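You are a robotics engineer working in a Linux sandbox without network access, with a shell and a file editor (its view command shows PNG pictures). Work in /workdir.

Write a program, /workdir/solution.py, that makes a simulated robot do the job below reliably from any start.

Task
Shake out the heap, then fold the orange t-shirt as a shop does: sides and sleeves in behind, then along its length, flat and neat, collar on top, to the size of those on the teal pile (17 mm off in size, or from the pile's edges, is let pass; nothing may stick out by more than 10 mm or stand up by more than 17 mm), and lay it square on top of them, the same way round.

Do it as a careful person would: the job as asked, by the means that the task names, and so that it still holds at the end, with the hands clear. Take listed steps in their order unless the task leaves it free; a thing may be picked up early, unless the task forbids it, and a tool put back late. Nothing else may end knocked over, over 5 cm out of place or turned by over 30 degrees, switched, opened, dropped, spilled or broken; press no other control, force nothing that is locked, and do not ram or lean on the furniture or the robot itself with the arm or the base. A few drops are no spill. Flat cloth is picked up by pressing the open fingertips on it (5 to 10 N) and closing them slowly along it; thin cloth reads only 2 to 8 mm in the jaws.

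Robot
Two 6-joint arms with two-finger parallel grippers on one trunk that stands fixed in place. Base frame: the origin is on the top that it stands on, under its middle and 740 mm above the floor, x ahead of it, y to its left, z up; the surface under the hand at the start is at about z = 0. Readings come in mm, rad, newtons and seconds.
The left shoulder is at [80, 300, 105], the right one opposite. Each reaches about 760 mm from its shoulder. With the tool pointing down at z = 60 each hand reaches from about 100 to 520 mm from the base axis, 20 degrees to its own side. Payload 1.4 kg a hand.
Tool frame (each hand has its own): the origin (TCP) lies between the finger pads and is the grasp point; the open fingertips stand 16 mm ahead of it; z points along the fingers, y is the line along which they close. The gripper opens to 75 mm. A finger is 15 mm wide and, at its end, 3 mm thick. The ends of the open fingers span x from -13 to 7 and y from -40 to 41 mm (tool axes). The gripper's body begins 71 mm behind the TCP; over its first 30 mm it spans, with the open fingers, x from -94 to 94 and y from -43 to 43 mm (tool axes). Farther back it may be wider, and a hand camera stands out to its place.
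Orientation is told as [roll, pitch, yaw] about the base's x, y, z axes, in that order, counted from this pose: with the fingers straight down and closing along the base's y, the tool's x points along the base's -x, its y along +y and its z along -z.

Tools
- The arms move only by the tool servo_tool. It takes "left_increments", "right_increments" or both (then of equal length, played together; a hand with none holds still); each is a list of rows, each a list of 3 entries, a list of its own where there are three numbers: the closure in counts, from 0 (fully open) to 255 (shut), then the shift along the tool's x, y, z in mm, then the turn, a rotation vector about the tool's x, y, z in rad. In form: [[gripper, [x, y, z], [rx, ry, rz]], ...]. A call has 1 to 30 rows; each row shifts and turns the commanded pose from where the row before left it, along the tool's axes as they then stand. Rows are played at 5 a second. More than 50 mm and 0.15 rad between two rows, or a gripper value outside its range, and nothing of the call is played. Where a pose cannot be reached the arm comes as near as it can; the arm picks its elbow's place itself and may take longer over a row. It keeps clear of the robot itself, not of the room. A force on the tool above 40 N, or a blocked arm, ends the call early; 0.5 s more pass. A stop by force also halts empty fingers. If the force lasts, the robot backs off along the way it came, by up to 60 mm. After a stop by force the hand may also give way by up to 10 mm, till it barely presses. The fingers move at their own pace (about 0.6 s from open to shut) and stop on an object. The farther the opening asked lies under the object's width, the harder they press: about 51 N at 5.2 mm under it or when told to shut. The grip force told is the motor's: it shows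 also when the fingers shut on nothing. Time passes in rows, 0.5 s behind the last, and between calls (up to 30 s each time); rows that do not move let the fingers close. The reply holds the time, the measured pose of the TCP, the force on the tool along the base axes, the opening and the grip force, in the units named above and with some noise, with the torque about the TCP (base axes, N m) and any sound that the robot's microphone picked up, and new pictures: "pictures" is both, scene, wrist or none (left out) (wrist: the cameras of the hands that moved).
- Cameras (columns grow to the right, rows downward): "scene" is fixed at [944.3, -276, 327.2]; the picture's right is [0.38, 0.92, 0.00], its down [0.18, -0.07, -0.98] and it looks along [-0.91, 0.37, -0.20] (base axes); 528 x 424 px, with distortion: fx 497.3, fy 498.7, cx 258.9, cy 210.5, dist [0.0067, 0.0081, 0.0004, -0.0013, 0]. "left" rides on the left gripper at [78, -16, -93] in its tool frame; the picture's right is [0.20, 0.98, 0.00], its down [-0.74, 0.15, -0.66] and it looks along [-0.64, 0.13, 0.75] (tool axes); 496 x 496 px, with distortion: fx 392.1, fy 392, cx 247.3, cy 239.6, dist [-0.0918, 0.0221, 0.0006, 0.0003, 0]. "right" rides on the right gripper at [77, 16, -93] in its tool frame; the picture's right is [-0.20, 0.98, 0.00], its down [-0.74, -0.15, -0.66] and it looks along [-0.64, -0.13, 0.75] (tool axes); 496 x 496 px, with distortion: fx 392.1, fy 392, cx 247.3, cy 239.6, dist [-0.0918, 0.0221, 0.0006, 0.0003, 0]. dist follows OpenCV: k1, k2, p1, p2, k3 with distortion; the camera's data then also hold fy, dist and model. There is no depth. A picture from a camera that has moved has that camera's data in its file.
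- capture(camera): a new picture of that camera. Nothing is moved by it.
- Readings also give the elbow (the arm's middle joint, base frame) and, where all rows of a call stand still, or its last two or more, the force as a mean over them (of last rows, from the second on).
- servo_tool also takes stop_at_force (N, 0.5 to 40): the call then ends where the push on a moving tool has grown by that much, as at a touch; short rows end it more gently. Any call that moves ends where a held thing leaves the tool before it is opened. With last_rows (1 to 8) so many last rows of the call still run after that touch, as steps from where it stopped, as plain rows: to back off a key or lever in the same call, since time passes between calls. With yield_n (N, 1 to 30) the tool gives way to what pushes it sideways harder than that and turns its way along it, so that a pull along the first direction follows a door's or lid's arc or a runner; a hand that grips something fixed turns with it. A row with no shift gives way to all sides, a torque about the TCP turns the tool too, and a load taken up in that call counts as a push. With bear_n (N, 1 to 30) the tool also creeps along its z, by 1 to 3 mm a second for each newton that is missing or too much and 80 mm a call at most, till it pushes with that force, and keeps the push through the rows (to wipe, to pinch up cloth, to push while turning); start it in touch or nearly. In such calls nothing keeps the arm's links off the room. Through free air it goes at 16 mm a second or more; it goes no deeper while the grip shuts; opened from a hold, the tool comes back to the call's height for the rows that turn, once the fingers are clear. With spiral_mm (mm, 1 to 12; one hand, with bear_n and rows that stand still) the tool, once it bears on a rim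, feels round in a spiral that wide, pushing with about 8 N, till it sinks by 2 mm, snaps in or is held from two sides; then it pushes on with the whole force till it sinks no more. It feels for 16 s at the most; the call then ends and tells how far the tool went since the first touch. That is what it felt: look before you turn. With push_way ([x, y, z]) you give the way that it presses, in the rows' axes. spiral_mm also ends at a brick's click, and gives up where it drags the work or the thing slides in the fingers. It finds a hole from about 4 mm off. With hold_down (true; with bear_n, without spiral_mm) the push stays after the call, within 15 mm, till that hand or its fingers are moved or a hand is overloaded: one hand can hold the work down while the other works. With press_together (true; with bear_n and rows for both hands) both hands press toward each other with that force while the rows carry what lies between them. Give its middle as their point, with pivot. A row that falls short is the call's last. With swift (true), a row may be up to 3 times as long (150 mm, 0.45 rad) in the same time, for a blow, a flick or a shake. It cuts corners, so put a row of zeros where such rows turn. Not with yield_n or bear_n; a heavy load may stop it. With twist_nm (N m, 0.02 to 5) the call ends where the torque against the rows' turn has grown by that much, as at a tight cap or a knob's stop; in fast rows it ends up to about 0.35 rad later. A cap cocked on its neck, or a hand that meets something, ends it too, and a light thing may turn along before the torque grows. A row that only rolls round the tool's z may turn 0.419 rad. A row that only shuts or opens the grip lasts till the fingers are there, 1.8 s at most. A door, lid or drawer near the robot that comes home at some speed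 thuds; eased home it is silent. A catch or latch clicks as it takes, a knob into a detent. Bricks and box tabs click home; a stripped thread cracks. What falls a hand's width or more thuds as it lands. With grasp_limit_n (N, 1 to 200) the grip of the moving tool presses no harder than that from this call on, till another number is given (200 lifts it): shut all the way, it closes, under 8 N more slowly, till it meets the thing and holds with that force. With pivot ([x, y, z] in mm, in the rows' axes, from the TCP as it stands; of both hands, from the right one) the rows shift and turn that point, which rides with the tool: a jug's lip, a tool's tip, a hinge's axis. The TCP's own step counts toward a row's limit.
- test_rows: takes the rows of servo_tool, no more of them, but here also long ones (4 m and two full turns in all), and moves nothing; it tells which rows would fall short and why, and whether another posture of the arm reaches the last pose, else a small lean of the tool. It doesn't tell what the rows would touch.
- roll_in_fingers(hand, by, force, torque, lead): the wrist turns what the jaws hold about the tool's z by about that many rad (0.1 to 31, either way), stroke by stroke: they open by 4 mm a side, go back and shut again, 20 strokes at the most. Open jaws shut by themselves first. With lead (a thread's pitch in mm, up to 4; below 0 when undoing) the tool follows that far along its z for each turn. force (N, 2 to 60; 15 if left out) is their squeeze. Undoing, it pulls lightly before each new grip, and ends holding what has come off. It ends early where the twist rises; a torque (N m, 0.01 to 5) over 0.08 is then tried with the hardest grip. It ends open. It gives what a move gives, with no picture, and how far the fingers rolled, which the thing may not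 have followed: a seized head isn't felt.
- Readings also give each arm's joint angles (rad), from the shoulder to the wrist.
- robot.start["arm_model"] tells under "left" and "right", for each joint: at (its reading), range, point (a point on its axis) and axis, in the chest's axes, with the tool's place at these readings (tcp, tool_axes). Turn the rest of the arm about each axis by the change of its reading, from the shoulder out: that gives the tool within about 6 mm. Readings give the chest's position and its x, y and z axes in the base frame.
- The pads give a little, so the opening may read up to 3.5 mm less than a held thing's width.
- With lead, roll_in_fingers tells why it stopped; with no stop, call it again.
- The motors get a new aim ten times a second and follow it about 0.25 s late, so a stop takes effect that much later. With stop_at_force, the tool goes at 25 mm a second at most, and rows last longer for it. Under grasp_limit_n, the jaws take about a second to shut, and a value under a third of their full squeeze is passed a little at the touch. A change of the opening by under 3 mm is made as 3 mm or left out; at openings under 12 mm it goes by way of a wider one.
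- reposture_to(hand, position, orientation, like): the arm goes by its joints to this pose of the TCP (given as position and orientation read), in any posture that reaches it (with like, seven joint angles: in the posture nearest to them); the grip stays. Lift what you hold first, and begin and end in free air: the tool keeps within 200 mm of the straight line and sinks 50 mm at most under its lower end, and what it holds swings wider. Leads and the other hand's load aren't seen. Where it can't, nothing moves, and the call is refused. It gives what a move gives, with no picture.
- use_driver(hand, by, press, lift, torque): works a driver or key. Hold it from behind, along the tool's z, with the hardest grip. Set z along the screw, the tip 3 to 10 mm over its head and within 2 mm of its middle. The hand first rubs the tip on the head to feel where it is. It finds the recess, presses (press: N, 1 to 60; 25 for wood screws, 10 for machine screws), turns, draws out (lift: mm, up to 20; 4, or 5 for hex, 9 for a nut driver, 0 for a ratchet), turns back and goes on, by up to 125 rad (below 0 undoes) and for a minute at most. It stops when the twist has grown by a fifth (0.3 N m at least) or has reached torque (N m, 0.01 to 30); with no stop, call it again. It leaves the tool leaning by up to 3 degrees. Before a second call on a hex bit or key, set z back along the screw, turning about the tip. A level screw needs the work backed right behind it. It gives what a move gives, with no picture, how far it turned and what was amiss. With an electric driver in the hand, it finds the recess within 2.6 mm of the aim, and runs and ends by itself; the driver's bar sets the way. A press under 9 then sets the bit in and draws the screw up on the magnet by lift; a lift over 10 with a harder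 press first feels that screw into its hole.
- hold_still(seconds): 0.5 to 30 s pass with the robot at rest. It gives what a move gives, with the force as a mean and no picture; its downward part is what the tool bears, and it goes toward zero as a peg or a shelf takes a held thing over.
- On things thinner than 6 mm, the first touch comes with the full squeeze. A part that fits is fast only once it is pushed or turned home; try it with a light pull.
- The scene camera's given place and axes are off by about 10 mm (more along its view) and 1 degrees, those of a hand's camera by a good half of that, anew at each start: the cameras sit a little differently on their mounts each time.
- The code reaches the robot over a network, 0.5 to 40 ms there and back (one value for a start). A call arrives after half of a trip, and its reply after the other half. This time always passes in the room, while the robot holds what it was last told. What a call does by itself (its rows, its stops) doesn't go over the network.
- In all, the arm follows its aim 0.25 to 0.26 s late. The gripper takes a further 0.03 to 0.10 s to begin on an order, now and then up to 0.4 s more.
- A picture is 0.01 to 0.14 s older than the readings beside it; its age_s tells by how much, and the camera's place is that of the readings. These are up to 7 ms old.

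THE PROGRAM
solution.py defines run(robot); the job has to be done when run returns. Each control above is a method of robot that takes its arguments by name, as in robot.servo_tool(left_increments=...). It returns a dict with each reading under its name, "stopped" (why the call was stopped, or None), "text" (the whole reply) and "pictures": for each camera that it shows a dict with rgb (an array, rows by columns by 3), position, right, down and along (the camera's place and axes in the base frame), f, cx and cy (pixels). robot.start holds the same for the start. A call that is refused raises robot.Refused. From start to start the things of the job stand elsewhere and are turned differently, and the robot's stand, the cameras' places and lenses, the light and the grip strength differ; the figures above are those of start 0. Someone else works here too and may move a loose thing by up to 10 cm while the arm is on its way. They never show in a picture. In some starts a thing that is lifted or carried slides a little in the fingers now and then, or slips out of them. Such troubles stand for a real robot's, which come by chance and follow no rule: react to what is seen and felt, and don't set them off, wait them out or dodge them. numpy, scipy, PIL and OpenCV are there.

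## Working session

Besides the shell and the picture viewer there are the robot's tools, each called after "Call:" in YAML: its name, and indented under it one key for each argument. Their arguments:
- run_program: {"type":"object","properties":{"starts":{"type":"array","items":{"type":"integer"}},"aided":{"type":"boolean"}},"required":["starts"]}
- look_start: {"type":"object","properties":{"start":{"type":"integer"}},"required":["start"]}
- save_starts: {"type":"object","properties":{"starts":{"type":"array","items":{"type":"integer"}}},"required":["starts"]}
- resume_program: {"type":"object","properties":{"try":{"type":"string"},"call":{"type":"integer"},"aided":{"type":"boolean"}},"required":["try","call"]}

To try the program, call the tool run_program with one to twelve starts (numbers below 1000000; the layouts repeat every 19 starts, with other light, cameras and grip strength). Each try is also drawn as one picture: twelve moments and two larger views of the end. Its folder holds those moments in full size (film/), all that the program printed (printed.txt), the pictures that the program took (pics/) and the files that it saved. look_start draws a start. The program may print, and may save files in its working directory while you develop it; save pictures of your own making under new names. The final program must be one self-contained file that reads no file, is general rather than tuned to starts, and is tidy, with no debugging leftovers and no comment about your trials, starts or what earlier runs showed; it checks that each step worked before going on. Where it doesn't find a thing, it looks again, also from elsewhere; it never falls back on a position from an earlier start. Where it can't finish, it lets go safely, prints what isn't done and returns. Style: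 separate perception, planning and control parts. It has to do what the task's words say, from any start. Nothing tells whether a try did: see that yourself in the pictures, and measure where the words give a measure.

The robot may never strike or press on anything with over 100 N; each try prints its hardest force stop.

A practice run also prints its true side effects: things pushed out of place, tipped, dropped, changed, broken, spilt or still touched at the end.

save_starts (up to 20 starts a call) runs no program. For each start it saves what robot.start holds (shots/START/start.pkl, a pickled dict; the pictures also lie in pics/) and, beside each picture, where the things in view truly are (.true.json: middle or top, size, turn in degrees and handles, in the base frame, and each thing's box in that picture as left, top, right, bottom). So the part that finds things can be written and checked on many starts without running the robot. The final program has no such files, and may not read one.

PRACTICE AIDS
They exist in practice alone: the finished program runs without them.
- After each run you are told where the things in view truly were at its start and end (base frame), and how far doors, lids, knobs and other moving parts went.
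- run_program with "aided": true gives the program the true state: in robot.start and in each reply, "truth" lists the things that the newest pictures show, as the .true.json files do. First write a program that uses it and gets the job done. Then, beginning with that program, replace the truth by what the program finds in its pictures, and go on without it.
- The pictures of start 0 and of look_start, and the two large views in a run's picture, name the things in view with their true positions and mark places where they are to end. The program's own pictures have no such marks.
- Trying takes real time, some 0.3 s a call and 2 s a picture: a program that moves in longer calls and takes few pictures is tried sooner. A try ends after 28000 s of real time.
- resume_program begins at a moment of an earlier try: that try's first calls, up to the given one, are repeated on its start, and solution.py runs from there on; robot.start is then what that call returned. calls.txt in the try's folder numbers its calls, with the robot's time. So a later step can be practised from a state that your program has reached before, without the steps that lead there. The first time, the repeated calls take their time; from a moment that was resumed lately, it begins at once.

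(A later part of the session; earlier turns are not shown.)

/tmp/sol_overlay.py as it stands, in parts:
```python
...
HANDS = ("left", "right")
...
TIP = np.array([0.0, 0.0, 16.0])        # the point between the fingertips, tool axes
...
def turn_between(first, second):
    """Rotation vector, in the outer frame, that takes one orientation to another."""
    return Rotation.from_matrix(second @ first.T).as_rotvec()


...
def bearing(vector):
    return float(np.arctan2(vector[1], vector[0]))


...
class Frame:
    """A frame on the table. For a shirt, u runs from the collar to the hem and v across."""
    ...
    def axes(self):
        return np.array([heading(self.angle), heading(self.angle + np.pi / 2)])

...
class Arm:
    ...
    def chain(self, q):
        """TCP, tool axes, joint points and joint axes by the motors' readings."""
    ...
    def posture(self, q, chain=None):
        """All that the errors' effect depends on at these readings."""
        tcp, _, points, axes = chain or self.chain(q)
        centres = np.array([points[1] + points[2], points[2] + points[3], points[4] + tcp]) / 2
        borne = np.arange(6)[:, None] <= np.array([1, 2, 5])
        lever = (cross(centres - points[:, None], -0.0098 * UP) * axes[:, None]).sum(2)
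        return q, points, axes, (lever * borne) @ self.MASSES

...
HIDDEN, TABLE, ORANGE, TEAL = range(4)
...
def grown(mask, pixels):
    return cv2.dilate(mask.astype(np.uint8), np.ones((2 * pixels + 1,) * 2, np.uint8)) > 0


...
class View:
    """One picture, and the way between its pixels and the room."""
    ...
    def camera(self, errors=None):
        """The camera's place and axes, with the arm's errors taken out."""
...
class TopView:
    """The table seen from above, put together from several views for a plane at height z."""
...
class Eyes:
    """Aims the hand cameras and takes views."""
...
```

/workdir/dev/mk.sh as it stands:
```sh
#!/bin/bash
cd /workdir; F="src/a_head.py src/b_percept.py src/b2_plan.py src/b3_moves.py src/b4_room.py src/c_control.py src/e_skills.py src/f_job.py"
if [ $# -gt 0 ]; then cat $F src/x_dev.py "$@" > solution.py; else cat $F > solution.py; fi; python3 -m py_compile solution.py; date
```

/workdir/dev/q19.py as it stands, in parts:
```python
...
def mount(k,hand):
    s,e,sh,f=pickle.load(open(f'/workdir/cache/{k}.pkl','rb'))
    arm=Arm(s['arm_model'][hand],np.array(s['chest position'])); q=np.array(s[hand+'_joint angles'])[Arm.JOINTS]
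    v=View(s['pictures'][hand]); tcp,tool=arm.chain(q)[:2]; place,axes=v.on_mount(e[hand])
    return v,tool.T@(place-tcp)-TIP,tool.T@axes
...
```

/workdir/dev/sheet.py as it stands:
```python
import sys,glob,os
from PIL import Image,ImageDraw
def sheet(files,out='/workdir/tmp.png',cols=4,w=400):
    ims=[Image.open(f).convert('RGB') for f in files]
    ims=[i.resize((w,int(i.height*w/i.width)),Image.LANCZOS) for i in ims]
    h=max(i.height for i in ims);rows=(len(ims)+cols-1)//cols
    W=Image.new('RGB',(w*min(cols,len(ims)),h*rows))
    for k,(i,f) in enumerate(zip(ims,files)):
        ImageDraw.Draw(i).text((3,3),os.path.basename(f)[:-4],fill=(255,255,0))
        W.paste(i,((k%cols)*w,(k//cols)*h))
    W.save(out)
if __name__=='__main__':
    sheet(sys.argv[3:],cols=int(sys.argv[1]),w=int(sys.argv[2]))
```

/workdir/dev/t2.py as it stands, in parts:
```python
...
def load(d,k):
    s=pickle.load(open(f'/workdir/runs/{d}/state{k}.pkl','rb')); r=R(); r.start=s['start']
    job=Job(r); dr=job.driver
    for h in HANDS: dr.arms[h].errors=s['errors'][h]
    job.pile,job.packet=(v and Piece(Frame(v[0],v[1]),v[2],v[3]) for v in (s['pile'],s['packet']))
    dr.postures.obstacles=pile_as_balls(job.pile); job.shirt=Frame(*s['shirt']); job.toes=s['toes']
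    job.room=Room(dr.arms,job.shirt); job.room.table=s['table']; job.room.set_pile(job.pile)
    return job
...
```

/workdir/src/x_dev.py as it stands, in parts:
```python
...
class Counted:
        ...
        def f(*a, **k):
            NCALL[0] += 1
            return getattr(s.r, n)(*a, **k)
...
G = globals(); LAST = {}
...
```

```bash
cd /workdir; cat src/c_control.py src/e_skills.py
```

```text
# ---------------------------------------------------------------- control

def other_hand(hand):
    return HANDS[hand == HANDS[0]]


def closure(opening):
    return int(np.clip(round(255 * (1 - opening / FULL_OPEN)), 0, 255))


class Driver:
    """Moves the arms along paths given in true coordinates, and keeps what they report.

    A path is a list of (joint readings, opening in mm), one for each row.
    """
    ROW_MM, ROW_RAD = 48.0, 0.145

    def __init__(self, robot):
        self.robot, self.reply = robot, robot.start
        chest = np.array(self.reply["chest position"])
        self.arms = {hand: Arm(self.reply["arm_model"][hand], chest) for hand in HANDS}
        self.postures, self.aim, self.told = Postures(self.arms), {}, {}
        self.opening, self.adrift = dict.fromkeys(HANDS, FULL_OPEN), set()
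        for hand in HANDS:
            self.take_up(hand)

    def joints(self, hand):
        return np.array(self.reply[hand + "_joint angles"])[Arm.JOINTS]

    def pose(self, hand):
        return self.arms[hand].true_pose(self.joints(hand))

    def aimed(self, hand):
        return self.arms[hand].true_pose(self.aim[hand])

    def width(self, hand):
        return self.reply[hand + "_gripper_width"]

    def take_up(self, hand):
        """Count the next rows from where the hand stands."""
        self.aim[hand] = self.joints(hand)
        self.told[hand] = self.arms[hand].chain(self.aim[hand])[:2]

    def anchor(self, hand):
        """After a call that was cut short, the arm's aim is only roughly known. In free air, give it anew."""
        self.take_up(hand)
        (tcp, tool), like = self.told[hand], np.insert(self.aim[hand], 2, 0.0)
        try:
            self.reply = self.robot.reposture_to(hand=hand, position=tcp.tolist(), like=like.tolist(),
                                                 orientation=Rotation.from_matrix(tool @ TOOL_DOWN).as_euler("xyz").tolist())
            self.adrift.remove(hand)
        except self.robot.Refused:
            pass

    def rows_between(self, hand, first, second, pace=1.0):
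        (p0, r0), (p1, r1) = (self.arms[hand].chain(q)[:2] for q in (first, second))
        return max(np.linalg.norm(p1 - p0) / self.ROW_MM, np.linalg.norm(turn_between(r0, r1)) / self.ROW_RAD) / pace

    def play(self, paths, pictures="none", swift=False, **options):
        """Play the hands' paths together. Returns whether they were played to the end as asked."""
        count = max(len(path) for path in paths.values())
        paths = {hand: path + path[-1:] * (count - len(path)) for hand, path in paths.items()}
        last, steps = {hand: self.aim[hand] for hand in paths}, []
        for k in range(count):
            for parts in itertools.count(1):
                cuts = {hand: np.linspace(last[hand], path[k][0], parts + 1) for hand, path in paths.items()}
                if all(self.rows_between(hand, *pair, 3 if swift else 1) <= 1
                       for hand, cut in cuts.items() for pair in zip(cut, cut[1:])):
                    break
            steps += [{hand: (cuts[hand][part + 1], path[k][1]) for hand, path in paths.items()} for part in range(parts)]
            last = {hand: path[k][0] for hand, path in paths.items()}
        if swift:
            options["swift"] = True
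        for first in range(0, len(steps), 30):
            rows = {hand + "_increments": [self.row(hand, *step[hand]) for step in steps[first:first + 30]]
                    for hand in paths}
            self.reply = self.robot.servo_tool(pictures=pictures if first + 30 >= len(steps) else "none",
                                               **rows, **options)
            if self.reply["stopped"] or "hand out of reach" in self.reply["text"]:
                self.postures.body_gap += 6 * ("meet the robot's body" in self.reply["text"] and self.postures.body_gap < 30)
                self.adrift.update(paths)
                for hand in paths:
                    self.take_up(hand)
                return False
        return True

    def row(self, hand, q, opening):
        (p0, r0), (p1, r1) = self.told[hand], self.arms[hand].chain(q)[:2]
        self.told[hand], self.aim[hand], self.opening[hand] = (p1, r1), q, opening
        return [closure(opening), (r0.T @ (p1 - p0)).tolist(), (r0.T @ turn_between(r0, r1)).tolist()]

    def travel(self, ends, openings=None, lowest=75.0):
        """Take empty hands through free air to these readings: together, or else singly and by way of their parking places."""
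        def singly(places):
            return all([self.fly({hand: places[hand]}, openings, lowest) for hand in ends])

        parked = dict.fromkeys(ends, Arm.PARK)
        return (self.fly(ends, openings, lowest)
                or any((singly(parked) or singly(parked)) and singly(ends) for _ in range(2)))

    def fly(self, ends, openings, lowest):
        for hand in self.adrift & set(ends):
            self.anchor(hand)
        routes, _ = self.postures.transit(ends, self.aim, lowest)
        count = len(next(iter(routes.values())))
        paths, last = {hand: [] for hand in ends}, dict(self.aim)
        for k in range(count):
            rows = int(max(self.rows_between(hand, last[hand], routes[hand][k], 2) for hand in ends)) + 1
            for hand in ends:
                opening = (openings or self.opening)[hand]
                paths[hand] += [(q, opening) for q in np.linspace(last[hand], routes[hand][k], rows + 1)[1:]]
                last[hand] = routes[hand][k]
        return self.play({hand: path + path[-1:] for hand, path in paths.items()}, swift=True)

    def follow(self, courses, pictures="none", **options):
        """Take the hands along lists of goals."""
        paths, miss, _ = self.postures.follow(courses, self.aim)
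        return self.play(paths, pictures, **options) and miss < 8

    def straight(self, hand, tip, rows, opening=None):
        """Goals along a straight line, with the tool as it stands."""
        start, tool = self.aimed(hand)
        wishes = [(TOOL_Y, tool[:, 1], 100), (TOOL_Z, tool[:, 2], 30)]
        return [Goal(place, wishes, self.opening[hand] if opening is None else opening)
                for place in np.linspace(start, tip, rows + 1)[1:]]

    def still(self, hand, rows=1, opening=None):
        return [(self.aim[hand], self.opening[hand] if opening is None else opening)] * rows


class Eyes:
    """Aims the hand cameras and takes views."""
    WRISTS = (1.44, 1.2, 1.9), (1.44, 1.94, -1.9)               # rolled either way, the camera looks down
    ASLANT = (1.44, 0.85, 1.9), (1.2, 1.2, 1.9), (1.44, 1.55, 1.9)
    FREE_RAY = np.array([0.0, -0.25, 1.0])                      # the middle of what the fingers leave free
    HEIGHT = 410.0

    def __init__(self, driver):
        self.driver, self.mount, self.fingers = driver, {}, {}
        for hand in HANDS:
            place, axes = View(driver.reply["pictures"][hand]).given
            tcp, tool = driver.told[hand]
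            self.mount[hand] = tool.T @ (place - tcp) - TIP, tool.T @ axes

    def posture_for(self, hand, target, wrist):
        """Joint readings, with the wrist's as given, from which the hand's camera looks down on the target."""
        arm, (place, axes) = self.driver.arms[hand], self.mount[hand]

        def misfit(q):
            tip, tool = arm.true_pose(np.r_[q, wrist])
            eye, ray = tip + tool @ place, tool @ axes @ self.FREE_RAY
            hit = eye[:2] - ray[:2] * eye[2] / min(ray[2], -0.2)
            return np.r_[hit - target, 2 * (eye[2] - self.HEIGHT), 3000 * (q[1] - np.clip(q[1], -0.42, 0.45))]

        q = np.array([bearing(target - arm.foot) * arm.axes[0, 2] - 0.35 * np.sign(wrist[2]), -0.2, 1.5])
        for _ in range(12):
            residual, jacobian = slopes(misfit, q)
            q = q - np.clip(np.linalg.lstsq(jacobian, residual, rcond=None)[0], -0.25, 0.25)
        return self.driver.postures.cleared(hand, np.r_[q, wrist])

    def park(self, *hands):
        away = [hand for hand in hands if np.abs(self.driver.aim[hand] - Arm.PARK).max() > 0.05]
        if away:
            self.driver.travel({hand: Arm.PARK for hand in away}, dict.fromkeys(away, FULL_OPEN))

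    def look_from(self, postures):
        """Move the given hands to these joint readings and, once they are at rest, take their cameras' views."""
        driver = self.driver
        driver.travel(postures, dict.fromkeys(postures, FULL_OPEN))
        driver.play({hand: driver.still(hand, 1, FULL_OPEN) for hand in postures}, "wrist")
        return [self.view(hand) for hand in postures]

    def view(self, hand):
        driver = self.driver
        view = View(driver.reply["pictures"][hand], driver.arms[hand], driver.joints(hand))
        if hand in self.fingers:
            view.labels[self.fingers[hand]] = HIDDEN
        for other in HANDS:
            tcp, _, points, _ = driver.arms[other].chain(driver.joints(other))
            foot = lifted(points[0], 0)
            view.hide_links([foot, *points[1:3]] if other == hand else [foot, *points[1:], tcp])
        return view

    def look_at(self, hand, target, wrist=WRISTS[0]):
        self.park(other_hand(hand))
        return self.look_from({hand: self.posture_for(hand, np.asarray(target), wrist)})[0]

    def handiest(self, point):
        return min(HANDS, key=lambda hand: abs(np.linalg.norm(point - self.driver.arms[hand].foot) - 390))

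    def look_over(self, points):
        """Views of these points, each by the hand that sees it best; the hand that is out begins."""
        order = sorted(HANDS, key=lambda hand: -np.abs(self.driver.aim[hand] - Arm.PARK).max())
        return [self.look_at(hand, point) for hand in order for point in points if self.handiest(point) == hand]

    def fill_in(self, views, outline):
        """These views, and others of what they leave hidden of an outline on the table."""
        points = np.linspace(outline, np.roll(outline, 1, 0), 12).reshape(1, -1, 2)
        points = np.dstack([points, np.full(points.shape[:2], CLOTH_Z)])
        for wrist in (self.WRISTS[1], self.ASLANT[0]):
            hidden = points[np.all([view.sample(view.labels, points) == HIDDEN for view in views], 0), :2]
            if len(hidden):
                target = np.median(hidden, 0)
                views = views + [self.look_at(self.handiest(target), target, wrist)]
        return views

    def look_round(self, middle):
        """Views of a folded shirt from three sides, and one from over its far end."""
        hand = self.handiest(middle)
        away = unit(middle - self.driver.arms[hand].foot)
        return ([self.look_at(hand, middle + 15 * away, wrist) for wrist in self.ASLANT]
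                + [self.look_at(hand, middle + 120 * away)])

    def sweep(self):
        """Views of all the table within reach."""
        def swung(angle):
            return np.r_[angle, -0.2, 1.45, self.WRISTS[0]]

        self.park(*HANDS)
        views = [view for angle in (-0.9, -0.35, 0.1) for view in self.look_from(dict.fromkeys(HANDS, swung(angle)))]
        for hand in HANDS:
            self.driver.travel({other_hand(hand): swung(-0.6)})
            views += self.look_from({hand: swung(0.6)})
        return views

    def study(self, hand, points):
        """Views of these points from many postures, high and low, from which the arm's errors show."""
        arm, views = self.driver.arms[hand], []
        reach = np.linalg.norm(points - arm.foot, axis=1)
        for wrist in self.WRISTS:
            views += [self.look_at(hand, points[k], wrist) for k in np.argsort(reach * -wrist[2]) if 230 < reach[k] < 700]
        for k in {np.abs(reach - distance).argmin() for distance in (230, 400, 520)}:
            out = unit(points[k] - arm.foot)
            tip = arm.foot + out * np.clip(reach[k] - 40, 220, 500)
            goal = Goal(lifted(tip, 130), [(TOOL_Y, cross(UP, lifted(out, 0)), 50), (TOOL_Z, unit(lifted(0.42 * out, -1)), 50)])
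            q, miss, _ = self.driver.postures.solve({hand: goal}, {hand: arm.seed(tip, 0.0)}, stay=1.0)
            if miss < 2 and reach[k] < 640:
                self.park(other_hand(hand))
                views += self.look_from(q)
        return views

    def learn_fingers(self, views):
        """Blank each hand's own fingers in its views from now on. Returns where their tips show."""
        tips = {}
        for hand in HANDS:
            own = [view for view in views if view.arm is self.driver.arms[hand]]
            mask, tips[hand] = find_fingers(own)
            self.fingers[hand] = grown(mask, 3)
            for view in own:
                view.labels[self.fingers[hand]] = HIDDEN
        return tips


class Hands:
    """What the hands do to cloth: pinch, scoop, let go, pat and slide."""
    FEASIBLE = 110.0

    def __init__(self, driver, eyes):
        self.driver, self.eyes, self.postures = driver, eyes, driver.postures
        self.flipped, self.bias = (), {}

    def paths(self, courses, start=None):
        """Joint paths along goals, with the fingers' order and the corrections found for this move."""
        fitted = {hand: [(goal.flipped() if hand in self.flipped else goal).shifted(self.bias[hand]) for goal in course]
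                  for hand, course in courses.items()}
        return self.postures.follow(fitted, start or self.driver.aim)[0]

    def move(self, courses, push=0.0):
        """Follow goals, pressing down with so many newtons. Returns whether that ran to its end."""
        arms = self.driver.arms
        return self.driver.play({hand: [(arms[hand].pressing(q, push), opening) for q, opening in path]
                                 for hand, path in self.paths(courses).items()})

    def glide(self, first, second, steps):
        return self.move(goals_of({hand: first[hand].toward(second[hand], steps) + [second[hand]] for hand in first}))

    def correct(self, goals, axes=(1, 1, 0)):
        """Aim the next moves off by most of what the hands now miss these goals by."""
        for hand, goal in goals.items():
            self.bias[hand] = self.bias[hand] + 0.7 * np.clip(goal.tip - self.driver.pose(hand)[0], -12, 12) * axes

    def prepare(self, outline, height=70.0):
        """Clear the way for a move and choose its postures. Returns the readings above its beginning."""
        self.eyes.park(*(other_hand(hand) for hand in outline))
        cost, q, self.flipped = self.postures.search(outline)
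        if cost > self.FEASIBLE:
            raise Trouble("the arms cannot reach")
        self.bias = {hand: np.zeros(3) for hand in HANDS}
        rising = {hand: [course[0].shifted(z * UP) for z in (height / 2, height)] for hand, course in outline.items()}
        return {hand: path[-1][0] for hand, path in self.paths(rising, {**self.driver.aim, **q}).items()}

    def begin(self, outline, height=70.0):
        """Bring the hands to hover over the beginning of a move."""
        first = {hand: course[0] for hand, course in outline.items()}
        lowest = height + min(goal.tip[2] for goal in first.values())
        if not self.driver.travel(self.prepare(outline, height), {hand: goal.opening for hand, goal in first.items()}, lowest):
            raise Trouble("the way was blocked")

    def descend(self, goals, last=14.0):
        """Come down to just over these goals, and take out what the hands miss them by."""
        arrived = self.move({hand: [goal.shifted(z * UP) for z in (45, 30, last, last)] for hand, goal in goals.items()})
        self.correct(goals)
        return arrived

    def holding(self, thinnest, thickest=np.inf, hands=HANDS):
        return all(thinnest < self.driver.width(hand) < thickest for hand in hands)

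    def pinch(self, hand, grip):
        """Press the open fingertips on the cloth and close them slowly. Returns where the inner one landed."""
        self.descend({hand: grip(1.0)})
        self.move({hand: [grip(1.0)]})
        self.move({hand: [grip(1.0)] * 2}, 7.0)
        outward = unit(grip(1.0).tip - grip(0.0).tip)
        landed = self.driver.pose(hand)[0] - outward * self.driver.width(hand) / 2
        self.move({hand: [grip(share).shifted(-8 * outward) for share in (*np.linspace(1, 0, 7)[1:], 0)]}, 7.0)
        return landed[:2]

    def nip(self, fold):
        """Stand the outer fingers on the table beside the cloth's edges, close them over those, and lift a little."""
        shut = {hand: replace(jaws.moved(-6), opening=0.0) for hand, jaws in fold.open.items()}
        return (self.descend({hand: jaws.goal() for hand, jaws in fold.open.items()})
                and self.move(goals_of({hand: [jaws.moved(0, 6), jaws, jaws] for hand, jaws in fold.open.items()}), 0.5)
                and self.move(goals_of({hand: jaws.toward(shut[hand], 6) + [shut[hand]]
                                        for hand, jaws in fold.open.items()}), 1.0)
                and self.glide(shut, fold.held, 3))

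    def scoop(self, carry):
        """Slide the lower fingers under the packet's sides, close the upper ones down on it, and lift a little."""
        def course(poses):
            return goals_of({hand: [pose[hand] for pose in poses] for hand in HANDS})

        deepest = carry.BITE + carry.DEEPER         # the cloth's edge gives way at first, before it rides up
        going_in = [carry.scooping(depth) for depth in (-carry.gap, *np.linspace(-carry.gap, deepest, 10), deepest,
                                                        *np.linspace(deepest, carry.BITE, 3))]
        closing = [carry.scooping(carry.BITE, 0, share) for share in (*np.linspace(1, 0, 8)[1:], 0)]
        if not (self.descend({hand: jaws.goal() for hand, jaws in going_in[0].items()}, 10.0)
                and self.move(course(going_in), carry.PUSH) and self.move(course(closing), 2.0)):
            return False
        carry.taken({hand: self.driver.pose(hand) for hand in HANDS})
        return self.glide(carry.scooping(carry.BITE, 3, 0), carry.held, 4)

    def slip_out(self, poses, out=45.0, rise=6.0):
        """Open the upper fingers and draw the lower ones out from under the cloth's sides."""
        courses = {}
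        for hand, jaws in poses.items():
            wide = replace(jaws.opened(26.0), care=1.0)
            away = replace(wide, u=wide.u - out * np.sin(wide.toe + wide.skew), v=wide.v + out * np.cos(wide.toe + wide.skew),
                           z=wide.z + rise)
            courses[hand] = jaws.toward(wide, 2) + [wide] + wide.toward(away, 6) + away.toward(away.moved(5, 70), 2)
        self.move(goals_of(courses))

    def let_go(self, hand, way):
        """Open a pinch and draw the fingers back out of the cloth."""
        driver = self.driver
        driver.play({hand: driver.still(hand, 2, 34.0)})
        back = driver.aimed(hand)[0] + lifted(30 * way, 15)
        driver.follow({hand: driver.straight(hand, back, 4) + driver.straight(hand, back + 50 * UP, 1)})

    def pat(self, points, z, height, force=6.0):
        """Press the cloth flat at these points, with the hand that reaches them best."""
        driver, options = self.driver, []
        for hand in HANDS:
            arm, stands, total = driver.arms[hand], [], 0.0
            for point in points:
                goal = Goal(lifted(point, z), [(TOOL_Y, cross(UP, lifted(unit(point - arm.foot), 0)), 60), (TOOL_Z, -UP, 20)])
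                q, miss, cost = self.postures.solve({hand: goal}, {hand: arm.seed(point, 0.0)}, stay=1.0)
                total += min(10 * miss + cost, 100)
                if 10 * miss + cost < 40:
                    stands.append((goal.tip, q[hand]))
            options.append((total, hand, stands))
        _, hand, stands = min(options, key=lambda option: option[0])
        arm, path = driver.arms[hand], []
        for tip, low in stands:
            tool = arm.true_pose(low)[1]
            wishes = [(TOOL_Y, tool[:, 1], 60), (TOOL_Z, tool[:, 2], 20)]
            near, middle, top = (self.postures.solve({hand: Goal(tip + up * UP, wishes)}, {hand: low})[0][hand]
                                 for up in (6, 0.45 * height, height))
            press = arm.pressing(low, force)
            path += [(q, 20.0) for q in (top, top, middle, near, press, press, middle, top)]
        self.eyes.park(other_hand(hand))
        if path and driver.travel({hand: path[0][0]}, {hand: 20.0}, z + height + 25):
            driver.play({hand: path})

    def slide(self, slide, force):
        """Press on the cloth and take it along over the table. Returns whether that ran to its end."""
        self.begin(slide.outline())
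        steps = int(max(np.linalg.norm(slide.end.origin - slide.start.origin) / 12,
                        abs(slide.end.angle - slide.start.angle) * slide.radius / 12)) + 2
        courses = slide.courses(steps)
        done = (self.descend({hand: course[0] for hand, course in courses.items()}, 25.0)
                and self.move({hand: [course[0].shifted(8 * UP)] for hand, course in courses.items()})
                and self.move({hand: course[:1] + course + course[-1:] for hand, course in courses.items()}, force))
        self.rise(*courses)
        return done

    def nudge(self, nudge):
        """Push an edge in, and draw back from it before rising."""
        cost, hand = min((self.postures.search({hand: nudge.outline()})[0], hand) for hand in HANDS)
        if cost > 40:
            return
        self.begin({hand: nudge.outline()})
        outside, near = nudge.overhang + nudge.GAP, nudge.overhang + 7
        if self.move({hand: [nudge.goal(outside).shifted(z * UP) for z in (45, 25, 10, 0)] + [nudge.goal(near)] * 2}):
            self.correct({hand: nudge.goal(near)}, (1, 1, 1))
            self.move({hand: [nudge.goal(out) for out in (*np.linspace(near, -nudge.GIVE, 6), -nudge.GIVE)]})
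            self.move({hand: [nudge.goal(out) for out in (2, 12, 24)]})
        self.rise(hand)

    def rise(self, *hands, opening=None):
        """Stop pressing and go straight up."""
        driver = self.driver
        tips = {hand: driver.pose(hand)[0] for hand in hands}
        driver.follow({hand: [goal for up in (5, 12, 35, 75) for goal in driver.straight(hand, tip + up * UP, 1, opening)]
                       for hand, tip in tips.items()})

    def put_down(self):
        """Lower what the hands may hold, open them and go clear."""
        driver = self.driver
        tips = {hand: driver.aimed(hand)[0] for hand in HANDS if driver.opening[hand] < 5}
        if tips:
            driver.follow({hand: driver.straight(hand, lifted(tip, min(tip[2], PILE_TOP + 25)), 8) for hand, tip in tips.items()})
            driver.play({hand: driver.still(hand, 3, 30.0) for hand in tips})
            driver.follow({hand: driver.straight(hand, driver.aimed(hand)[0] - 45 * driver.aimed(hand)[1][:, 2], 5) for hand in tips})
            self.rise(*tips)
        self.eyes.park(*HANDS)
```

```bash
cd /workdir; R=runs/061_start79; ls $R/pics | tail -30; python3 dev/sheet.py 4 400 $R/v079_shirt.png $R/v091_shirt.png $R/v108_packet.png $(ls $R/pics/*.png | tail -7)
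```

```text
066_right.json
066_right.png
076_right.json
076_right.png
087_right.json
087_right.png
089_right.json
089_right.png
098_right.json
098_right.png
100_right.json
100_right.png
108_right.json
108_right.png
110_right.json
110_right.png
114_left.json
114_left.png
128_right.json
128_right.png
130_right.json
130_right.png
134_left.json
134_left.png
141_right.json
141_right.png
143_right.json
143_right.png
145_right.json
145_right.png
```

View /workdir/tmp.png

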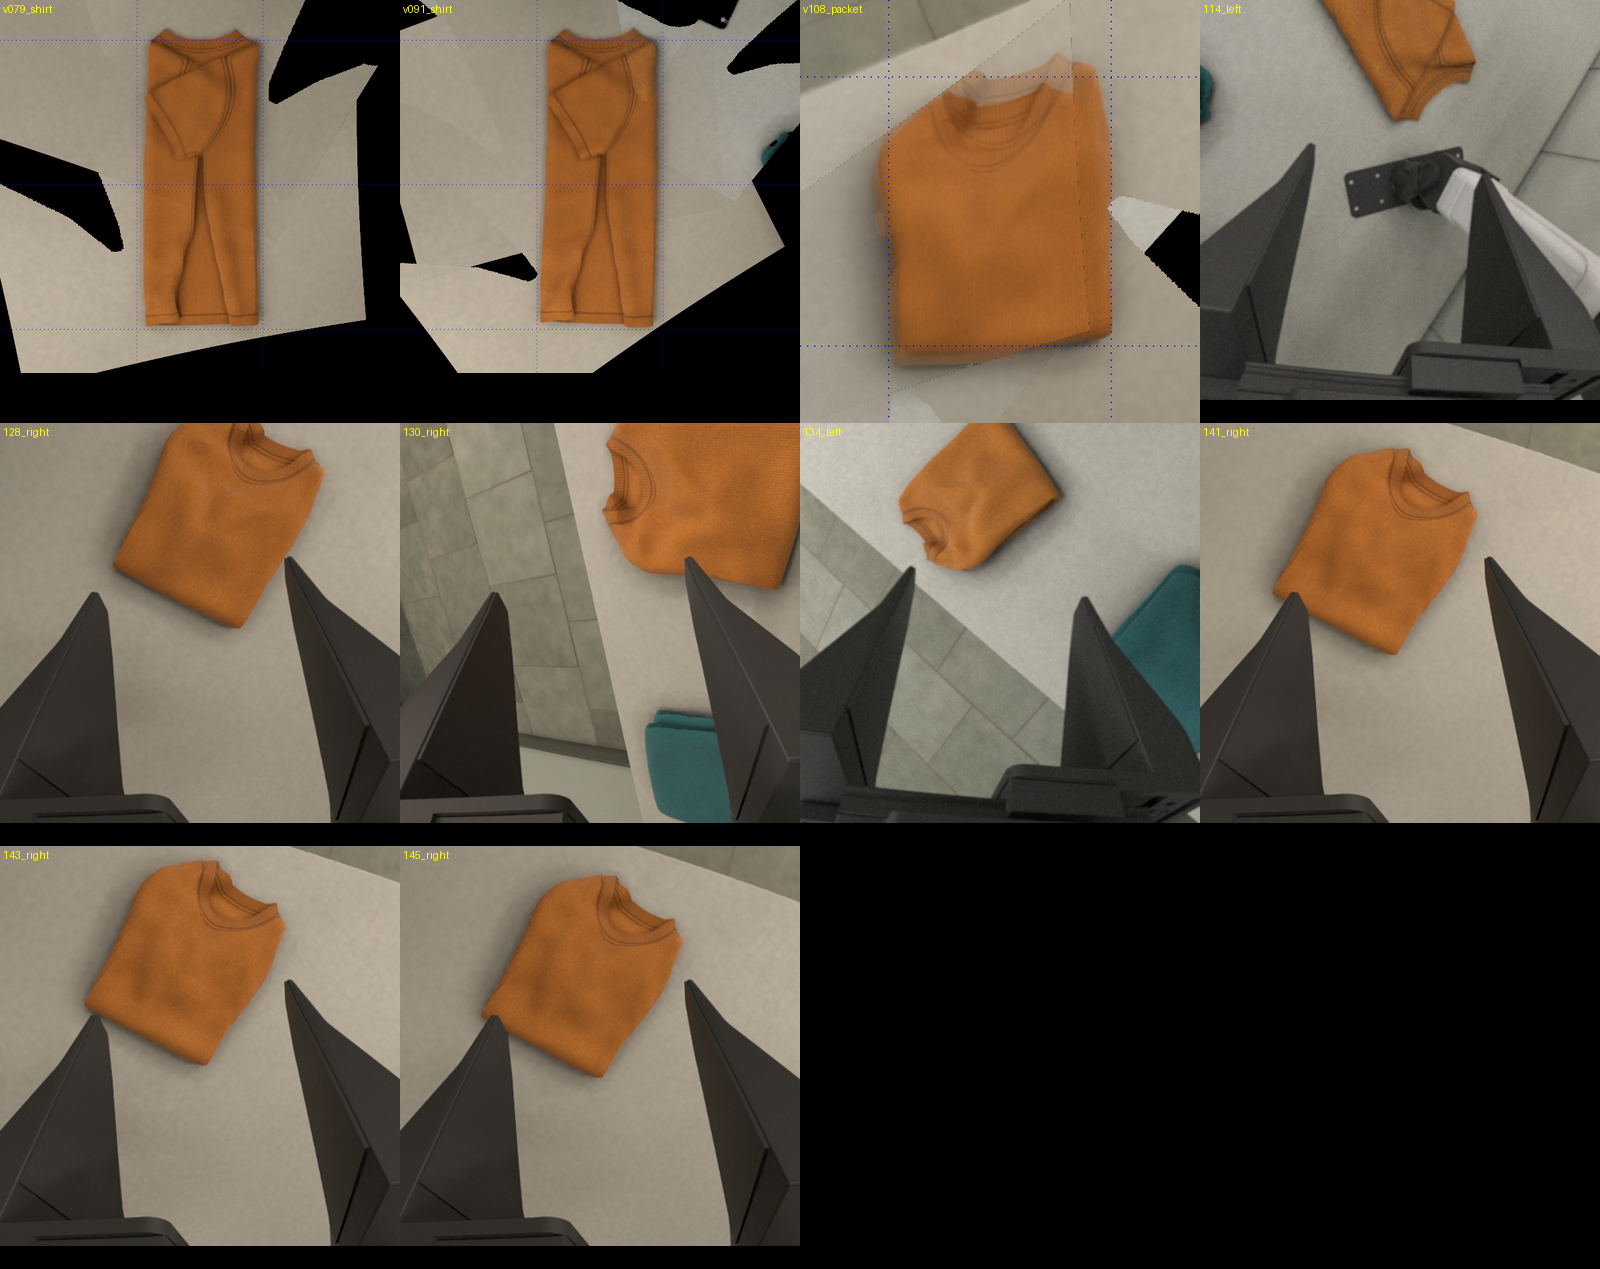

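```bash
cd /workdir; cat dev/t2.py; cat dev/t7.py; cat runs/061_start79/pics/130_right.json; sed -n 1,190p src/a_head.py
```

```text
import pickle,glob,sys,time
exec(open('/workdir/solution.py').read())
np.set_printoptions(precision=2,suppress=True,linewidth=200)
class R: pass
def load(d,k):
    s=pickle.load(open(f'/workdir/runs/{d}/state{k}.pkl','rb')); r=R(); r.start=s['start']
    job=Job(r); dr=job.driver
    for h in HANDS: dr.arms[h].errors=s['errors'][h]
    job.pile,job.packet=(v and Piece(Frame(v[0],v[1]),v[2],v[3]) for v in (s['pile'],s['packet']))
    dr.postures.obstacles=pile_as_balls(job.pile); job.shirt=Frame(*s['shirt']); job.toes=s['toes']
    job.room=Room(dr.arms,job.shirt); job.room.table=s['table']; job.room.set_pile(job.pile)
    return job
if __name__=='__main__':
    job=load('054_start90',1); dr=job.driver; P=dr.postures
    sl=Slide(Frame(np.array([322.,-93]),-0.14),Frame(np.array([322.,-11]),0.06),{'left':(np.array([177.,126]),np.pi/2),'right':(np.array([-142.,126]),np.pi/2)},3.)
    dr.aim={h:Arm.PARK for h in HANDS}
    ends=job.hands.prepare(sl.outline()); print(ends)
    best=None
    for x in range(60,400,20):
        for y in range(-400,0,20):
            q=job.eyes.posture_for('left',np.array([x,y],float),Eyes.WRISTS[1]); e=np.linalg.norm(dr.arms['left'].true_pose(q)[0]-[175.9,-161.9,302.5])
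            if best is None or e<best[0]: best=e,q,x,y
    print(best)
    for start in ({'left':best[1],'right':Arm.PARK},{h:Arm.PARK for h in HANDS}):
        routes,miss=P.transit(ends,start,73.); print(miss)
        for a,b in zip(routes['left'],routes['right']):
            L,Rr=Body(dr.arms['left'],a),Body(dr.arms['right'],b)
            gap=(np.linalg.norm(L.balls[:,None]-Rr.balls,axis=2)-Body.RADII[:,None]-Body.RADII).min()
            print(a,b,L.tip.round(),Rr.tip.round(),round(gap))
import pickle,glob,sys,numpy as np,cv2
rows=[]
for d in sys.argv[1].split(','):
    T=pickle.load(open(glob.glob(f'/workdir/runs/{d}*')[0]+'/trace.pkl','rb')); k=max(i for i,t in enumerate(T) if t['who']==['packet']); T=T[k:]
    ims=[]
    for i in map(int,sys.argv[2].split(',')):
        p=T[i]['pics'][sys.argv[3]]['rgb']
        if sys.argv[3]=='scene':
            P=T[i]['pics']['scene']; l=np.array([P['right'],P['down'],P['along']])@(np.array(T[i]['truth'][0]['centre'])-P['position']); c=np.clip((l[:2]/l[2]*P['f']+[P['cx'],P['cy']]).astype(int),[100,70],[428,354]); p=cv2.resize(p[c[1]-70:c[1]+70,c[0]-100:c[0]+100],None,fx=2.2,fy=2.2,interpolation=cv2.INTER_CUBIC)
        else: p=cv2.resize(p,None,fx=0.75,fy=0.75,interpolation=cv2.INTER_AREA)
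        p=p.copy(); cv2.putText(p,f'{d[-2:]} {i}',(4,16),0,0.55,(255,255,0),1); ims.append(p)
    rows.append(np.hstack(ims))
cv2.imwrite('/workdir/tmp.png',np.vstack(rows)[...,::-1])
{"position": [459.0, -252.1, 402.0], "right": [-0.7751, -0.5208, -0.3579], "down": [-0.6222, 0.7281, 0.2878], "along": [0.1107, 0.4458, -0.8883], "f": 392.1, "cx": 247.3, "cy": 239.6, "fy": 392.0, "dist": [-0.0918, 0.0221, 0.0006, 0.0003, 0], "model": "radial", "age_s": 0.105}"""Fold the orange t-shirt as a shop does and lay it on the teal pile."""
import itertools
from dataclasses import dataclass, replace

import cv2
import numpy as np
from scipy.spatial.transform import Rotation

HANDS = ("left", "right")
UP = np.array([0.0, 0.0, 1.0])
TOOL_DOWN = np.diag([-1.0, 1.0, -1.0])
TIP = np.array([0.0, 0.0, 16.0])        # the point between the fingertips, tool axes
FULL_OPEN = 75.0


class Trouble(Exception):
    """A step that could not be done."""


# ---------------------------------------------------------------- geometry

def cross(a, b):
    return np.stack([a[..., 1] * b[..., 2] - a[..., 2] * b[..., 1],
                     a[..., 2] * b[..., 0] - a[..., 0] * b[..., 2],
                     a[..., 0] * b[..., 1] - a[..., 1] * b[..., 0]], -1)


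def turn(vector):
    """Rotation matrix of a rotation vector."""
    return cv2.Rodrigues(np.asarray(vector, float))[0]


def turn_between(first, second):
    """Rotation vector, in the outer frame, that takes one orientation to another."""
    return Rotation.from_matrix(second @ first.T).as_rotvec()


def unit(vector):
    return np.asarray(vector, float) / np.linalg.norm(vector)


def heading(angle):
    return np.array([np.cos(angle), np.sin(angle)])


def bearing(vector):
    return float(np.arctan2(vector[1], vector[0]))


def wrap(angle):
    return (angle + np.pi) % (2 * np.pi) - np.pi


def lifted(point, z):
    return np.array([point[0], point[1], z], float)


@dataclass
class Frame:
    """A frame on the table. For a shirt, u runs from the collar to the hem and v across."""
    origin: np.ndarray
    angle: float

    @property
    def axes(self):
        return np.array([heading(self.angle), heading(self.angle + np.pi / 2)])

    def world(self, uv):
        return np.asarray(uv, float) @ self.axes + self.origin

    def local(self, xy):
        return (np.asarray(xy, float)[..., :2] - self.origin) @ self.axes.T

    def at(self, uv, angle=0.0):
        """The frame that lies at this place of this one, turned by an angle."""
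        return Frame(self.world(uv), self.angle + angle)

    def toward(self, other, steps):
        """Even steps from this frame to another, both included."""
        ends = (np.r_[frame.origin, frame.angle] for frame in (self, other))
        return [Frame(row[:2], row[2]) for row in np.linspace(*ends, steps + 1)]


@dataclass
class Piece:
    """Folded cloth: a rectangle about the origin of its frame, with the collar toward -u."""
    frame: Frame
    length: float
    width: float

    @property
    def outline(self):
        return np.array([[1, 1], [-1, 1], [-1, -1], [1, -1]]) * [self.length, self.width] / 2

    @property
    def collar(self):
        return self.frame.at([-self.length / 2, 0])


def nearest_edge(points, polygon):
    """For each point: distance outside the nearest edge's line, its normal, and the plain distance."""
    along = np.roll(polygon, -1, 0) - polygon
    offset = points[:, None] - polygon
    share = np.clip((offset * along).sum(2) / (along * along).sum(1), 0, 1)
    offset = offset - share[..., None] * along
    distance = np.linalg.norm(offset, axis=2)
    row, edge = np.arange(len(points)), distance.argmin(1)
    normal = np.c_[along[edge, 1], -along[edge, 0]]
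    normal /= np.linalg.norm(normal, axis=1)[:, None]
    return (offset[row, edge] * normal).sum(1), normal, distance[row, edge]


class Arm:
    """Kinematics of one arm, as its motors read it and as it truly stands.

    The errors are: joint offsets (6), the camera's shift and turn on its mount (6),
    the foot's shift (3) and tilt (2), and the gains of the first four joints (4).
    """
    JOINTS = [0, 1, 3, 4, 5, 6]
    SPREAD = np.r_[0.015, 0.015, 0.02, 0.05, 0.04, 0.06, 4, 4, 7, [0.012] * 3, [25] * 3, [0.005] * 2, [0.005] * 4]
    USUAL = np.r_[0, 0.006, -0.003, np.zeros(11), 3, 0, -0.013, 0, 0.0065, 0.0054, 0]
    FLEX = np.array([0, 0.0010, 0.0025, 0.0035, 0.005, 0.007])     # rad for each N m of weight
    PLAY = 0.004                                                   # rad
    MASSES = np.array([1.2, 1.0, 1.3])
    STIFFNESS = np.array([80.0, 80, 80, 10, 10, 10])               # N m for each rad
    REACH = 781.0                                                  # of the fingertips, from the foot
    PARK = np.array([-0.45, -0.15, 1.6, 1.4, 1.57, 0.0])           # readings of an arm that is idle

    def __init__(self, model, chest):
        self.home = np.array(model["at"])[self.JOINTS]
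        self.limits = np.array(model["range"])[self.JOINTS]
        self.limits[1, 0] = -0.7            # the elbow stays off what is behind the robot
        self.limits[2, 0] = 0.45            # a straight arm follows its aim badly
        self.points = np.array(model["point"])[self.JOINTS] + chest
        self.axes = np.array([unit(model["axis"][j]) for j in self.JOINTS])
        self.tcp = np.array(model["tcp"]) + chest
        self.tool = Rotation.from_matrix(np.array(model["tool_axes"]).T).as_matrix()
        self.foot = self.points[0, :2]
        self.errors = self.USUAL

    def chain(self, q):
        """TCP, tool axes, joint points and joint axes by the motors' readings."""
        rotation, shift, points, axes = np.eye(3), np.zeros(3), [], []
        for point, axis, angle in zip(self.points, self.axes, q - self.home):
            points.append(rotation @ point + shift)
            axes.append(rotation @ axis)
            rotation = rotation @ turn(axis * angle)
            shift = points[-1] - rotation @ point
        return rotation @ self.tcp + shift, rotation @ self.tool, np.array(points), np.array(axes)

    def posture(self, q, chain=None):
        """All that the errors' effect depends on at these readings."""
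        tcp, _, points, axes = chain or self.chain(q)
        centres = np.array([points[1] + points[2], points[2] + points[3], points[4] + tcp]) / 2
        borne = np.arange(6)[:, None] <= np.array([1, 2, 5])
        lever = (cross(centres - points[:, None], -0.0098 * UP) * axes[:, None]).sum(2)
        return q, points, axes, (lever * borne) @ self.MASSES

    def correction(self, posture, errors=None):
        """Rotation and shift that take the hand from where it is read to where it is."""
        errors = self.errors if errors is None else errors
        q, points, axes, torque = posture
        slip = errors[:6] + self.FLEX * torque + np.r_[errors[17:21], 0, 0] * (q - self.home)
        rotation = turn([errors[15], errors[16], 0])
        shift = points[0] - rotation @ points[0] + errors[12:15]
        for point, axis, angle in zip(points, axes, slip):
            fixed = rotation @ point + shift
            rotation = rotation @ turn(axis * angle)
            shift = fixed - rotation @ point
        return rotation, shift

    def true_pose(self, q):
        """Where the fingertips are, and the tool's axes."""
        tcp, tool, _, _ = chain = self.chain(q)
        rotation, shift = self.correction(self.posture(q, chain))
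        return rotation @ (tcp + tool @ TIP) + shift, rotation @ tool

    def pressing(self, q, newtons):
        """Readings to ask for so that the soft joints, held at q, push the fingertips down with this force."""
        tcp, tool, points, axes = self.chain(q)
        return q + cross(axes, tcp + tool @ TIP - points) @ (-newtons * UP) / 1000 / self.STIFFNESS

    def overreach(self, point):
        """The part of the way from the foot to this point that lies beyond the arm's reach."""
        way = point[:2] - self.foot - self.errors[12:14]
        return way * max(0.0, 1 - self.REACH / np.linalg.norm(way))

    def seed(self, tip, roll):
        """Readings from which the solver finds the usual posture for this place."""
        return np.array([bearing(tip[:2] - self.foot) * self.axes[0, 2], 0.3, 1.7, 0.9, 1.57, np.clip(roll, -3, 3)])
```

```bash
cd /workdir; dev/mk.sh; cat > dev/t10.py <<'EOF'
import json
exec(open('/workdir/dev/t2.py').read().split("if __name__")[0])
from scipy.optimize import least_squares
def view_of(job, f, fingers):
    hand = 'left' if 'left' in f else 'right'
    pic = json.load(open(f[:-4] + '.json')); pic['rgb'] = cv2.imread(f)[..., ::-1].copy()
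    arm = job.driver.arms[hand]; place, axes = View(pic).given; mp, ma = job.eyes.mount[hand]
    def mis(q):
        tcp, tool = arm.chain(q)[:2]
        return np.r_[tcp + tool @ (mp + TIP) - place, 300 * turn_between(tool @ ma, axes)]
    best = min((least_squares(mis, np.r_[bearing(place[:2] - arm.foot) * arm.axes[0, 2] - 0.35 * np.sign(w[2]), -0.2, 1.5, w]) for w in Eyes.WRISTS + Eyes.ASLANT), key=lambda r: r.cost + 1e-3 * np.abs(r.x[3:] - [1.44, 1.5, 0]).sum())
    v = View(pic, arm, best.x); v.labels[fingers[hand]] = HIDDEN; v.q = best.x; v.cost = best.cost
    return v
if __name__ == '__main__':
    d = sys.argv[1]; job = load(d, 4); s = pickle.load(open(f'/workdir/runs/{d}/state4.pkl', 'rb'))
    fr = Frame(np.array(eval(sys.argv[2])[:2], float), eval(sys.argv[2])[2]); ims = []
    for h in HANDS: print(h, s['errors'][h])
    for n in sys.argv[3:]:
        v = view_of(job, glob.glob(f'/workdir/runs/{d}/pics/{n}_*.png')[0], s['fingers']); print(n, v.q, v.cost, v.camera()[0])
        im = TopView([v], fr, (-180, 180), (-170, 170), 12, 1.0).rgb.copy(); im[::20, ::4] = im[::4, 10::20] = (0, 0, 255); im[180, :] = im[:, 170] = (255, 255, 255); ims.append(im)
    cv2.imwrite('/workdir/tmp.png', np.hstack(ims)[..., ::-1])
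EOF
python3 dev/t10.py 061_start79 "(531,-224,3.54)" 128 130 134 141; tail -20 runs/061_start79/calls.txt | cut -c1-200
```

```text
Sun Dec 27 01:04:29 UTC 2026
left [ 0.01 -0.   -0.01  0.04  0.04  0.    2.14 -2.79 -9.5  -0.01 -0.01  0.   10.13 -3.29 -2.64 -0.   -0.01  0.    0.01  0.01  0.  ]
right [  0.01   0.    -0.    -0.12  -0.     0.05   4.59   0.76   5.94  -0.    -0.     0.01 -26.11  -6.     5.68  -0.    -0.01  -0.     0.     0.01  -0.  ]
128 [-0.07  0.14  1.24  1.44  1.19  1.9 ] 2.7378738270412073e-26 [ 426.95 -210.7   401.69]
130 [ 0.47  0.3   0.97  1.45  1.93 -1.9 ] 8.75863365935532e-25 [ 433.12 -250.79  404.76]
134 [0.68 0.47 0.58 1.45 1.2  1.89] 6.978918575787033e-25 [306.05 -78.48 462.67]
141 [-0.05  0.31  1.03  1.46  1.21  1.9 ] 2.399040418803492e-25 [ 465.23 -203.19  403.72]
100 298.2 s servo_tool
101 301.4 s servo_tool
102 303.1 s servo_tool
103 303.9 s servo_tool
104 308.0 s servo_tool
105 308.7 s servo_tool
106 312.7 s servo_tool
107 315.1 s servo_tool
108 315.9 s servo_tool
109 318.5 s servo_tool
110 320.2 s servo_tool
111 326.8 s servo_tool
112 332.9 s servo_tool
113 335.3 s servo_tool
114 336.0 s servo_tool
115 337.0 s servo_tool
116 337.7 s servo_tool
117 338.7 s servo_tool
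118 339.4 s servo_tool
119 341.9 s servo_tool
```

View /workdir/tmp.png

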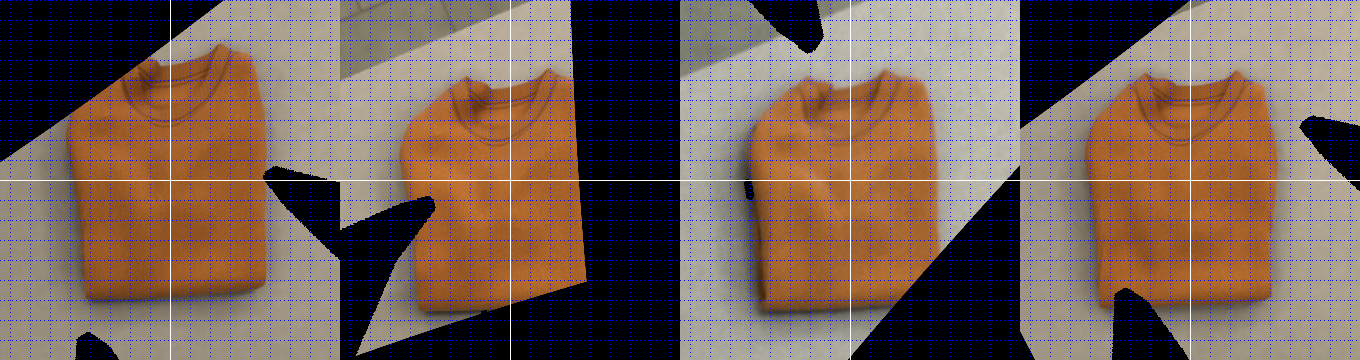

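```bash
cd /workdir; cat > dev/t11.py <<'EOF'
exec(open('/workdir/dev/t10.py').read().split("if __name__ == '__main__':")[0])
d='061_start79'; job=load(d,4); s=pickle.load(open(f'/workdir/runs/{d}/state4.pkl','rb'))
fr=Frame(np.array([531.,-224]),3.54); ims=[]; G={}
for n in ('128','141','143','108','130'):
    f=glob.glob(f'/workdir/runs/{d}/pics/{n}_*.png')[0]; print(n,json.load(open(f[:-4]+'.json'))['age_s'])
    v=view_of(job,f,s['fingers']); t=TopView([v],fr,(-180,330),(-230,230),0,1.0)
    g=np.log(t.rgb.astype(np.float32).sum(2)+10); m=np.float32(~grown(t.labels!=TABLE,12))
    b=lambda x,k: cv2.GaussianBlur(x,(0,0),k)
    g=(b(g*m,1.5)/(b(m,1.5)+1e-6)-b(g*m,8)/(b(m,8)+1e-6))*m; G[n]=np.clip(g,-.02,.02); ims.append(np.uint8(np.clip(128+g*8000,0,255)))
for a,b in (('128','141'),('143','141'),('130','141')):
    r=cv2.matchTemplate(np.pad(G[a],40),G[b],cv2.TM_CCORR_NORMED); print(a,b,np.array(np.unravel_index(r.argmax(),r.shape))-40,r.max(),r.std())
cv2.imwrite('tmp.png',np.hstack(ims[:3]))
EOF
python3 dev/t11.py; cat runs/061_start79/printed.txt
```

```text
128 0.116
141 0.113
143 0.105
108 0.101
130 0.105
128 141 [-10  10] 0.28647643 0.069855615
143 141 [0 0] 0.81607133 0.09254625
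130 141 [ 0 -3] 0.11940163 0.02295517
TROUBLE Trouble('the shirt does not lie as it should')
```

View /workdir/tmp.png

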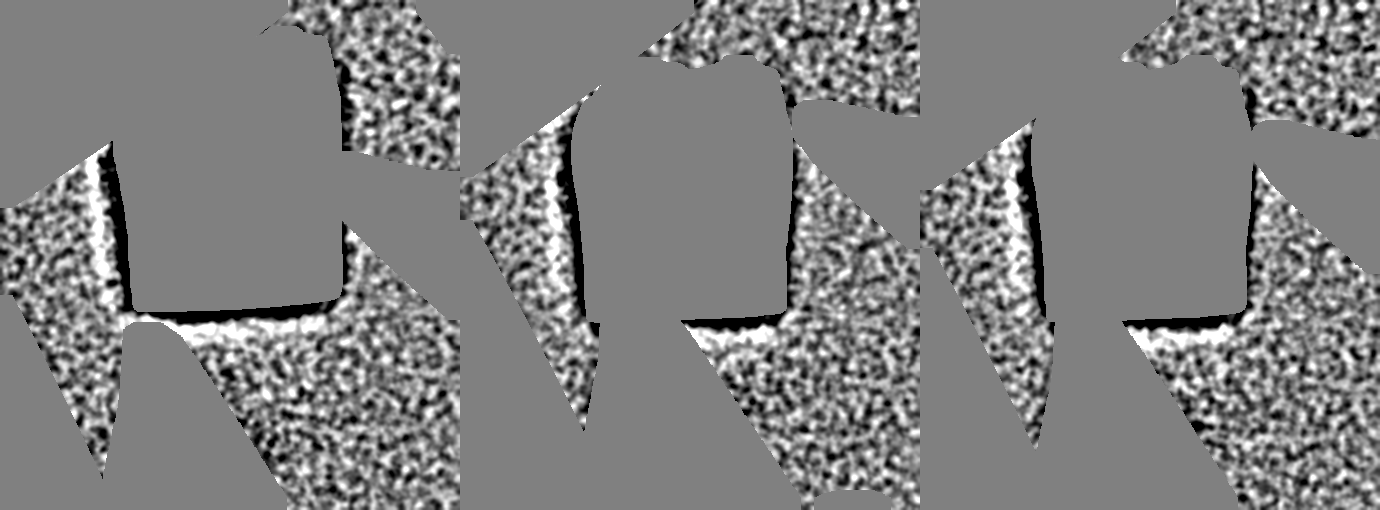

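```bash
cd /workdir; sed -i 's/m=np.float32(~grown(t.labels!=TABLE,12))/m=np.float32(~grown(t.labels!=TABLE,10)\&~grown(t.labels==ORANGE,32))/' dev/t11.py
cat >> dev/t11.py <<'EOF'
for (u0,u1,v0,v1) in ((330,420,220,320),(330,420,330,430),(60,160,370,450),(400,500,300,400),(220,320,380,450)):
    p=G['141'][u0:u1,v0:v1]; r=cv2.matchTemplate(np.pad(G['128'],40)[u0:u1+80,v0:v1+80],p,cv2.TM_CCORR_NORMED); print((u0-180,v0-230),np.array(np.unravel_index(r.argmax(),r.shape))-40,r.max(),r.std())
EOF
python3 dev/t11.py
```

```text
128 0.116
141 0.113
143 0.105
108 0.101
130 0.105
128 141 [-10  12] 0.21339846 0.026362317
143 141 [ 0 -1] 0.7902834 0.06366467
130 141 [ 0 -2] 0.07143567 0.0072242552
(150, -10) [-11   9] 0.60305345 0.078112714
(150, 100) [-11  13] 0.8147921 0.0913336
(-120, 140) [-27  20] 0.44375622 0.08397391
(220, 70) [-9 11] 0.74602807 0.08869302
(40, 150) [ 38 -19] 0.29593536 0.071143135
```

```bash
cd /workdir; cat > dev/t12.py <<'EOF'
exec(open('/workdir/dev/t10.py').read().split("if __name__ == '__main__':")[0])
d='061_start79'; job=load(d,4); s=pickle.load(open(f'/workdir/runs/{d}/state4.pkl','rb'))
fr=Frame(np.array([531.,-224]),3.54)
def grain(v):
    t=TopView([v],fr,(-180,330),(-230,230),0,1.5)
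    g=np.log(t.rgb.astype(np.float32).sum(2)+10); m=np.float32(~grown(t.labels!=TABLE,7)&~grown(t.labels==ORANGE,22))
    b=lambda x,k: cv2.GaussianBlur(x,(0,0),k)
    return np.clip((b(g*m,1.5)/(b(m,1.5)+1e-6)-b(g*m,8)/(b(m,8)+1e-6))*m,-.02,.02)
V={n:view_of(job,glob.glob(f'/workdir/runs/{d}/pics/{n}_*.png')[0],s['fingers']) for n in ('128','141')}
ref=grain(V['141']); arm=job.driver.arms['right']; e0=arm.errors.copy()
print('torque',V['128'].posture[3],V['141'].posture[3])
for j in range(6):
    out=[]
    for x in np.arange(-0.12,0.121,0.004):
        arm.errors=e0.copy(); arm.errors[j]+=x; g=grain(V['128'])
        r=cv2.matchTemplate(np.pad(g,2),ref,cv2.TM_CCORR_NORMED); out.append((r.max(),x))
    print(j,np.array(max(out)))
EOF
python3 dev/t12.py; R=runs/061_start79;  python3 dev/sheet.py 3 496 $R/pics/052_right.png $R/v038_shirt.png $R/pics/064_right.png
```

```text
torque [0.   5.99 4.95 0.9  0.6  0.04] [0.   7.17 4.9  0.94 0.59 0.03]
0 [ 0.03 -0.03]
1 [0.12 0.05]
2 [0.49 0.04]
3 [0.27 0.04]
4 [ 0.04 -0.04]
5 [0.2  0.04]
```

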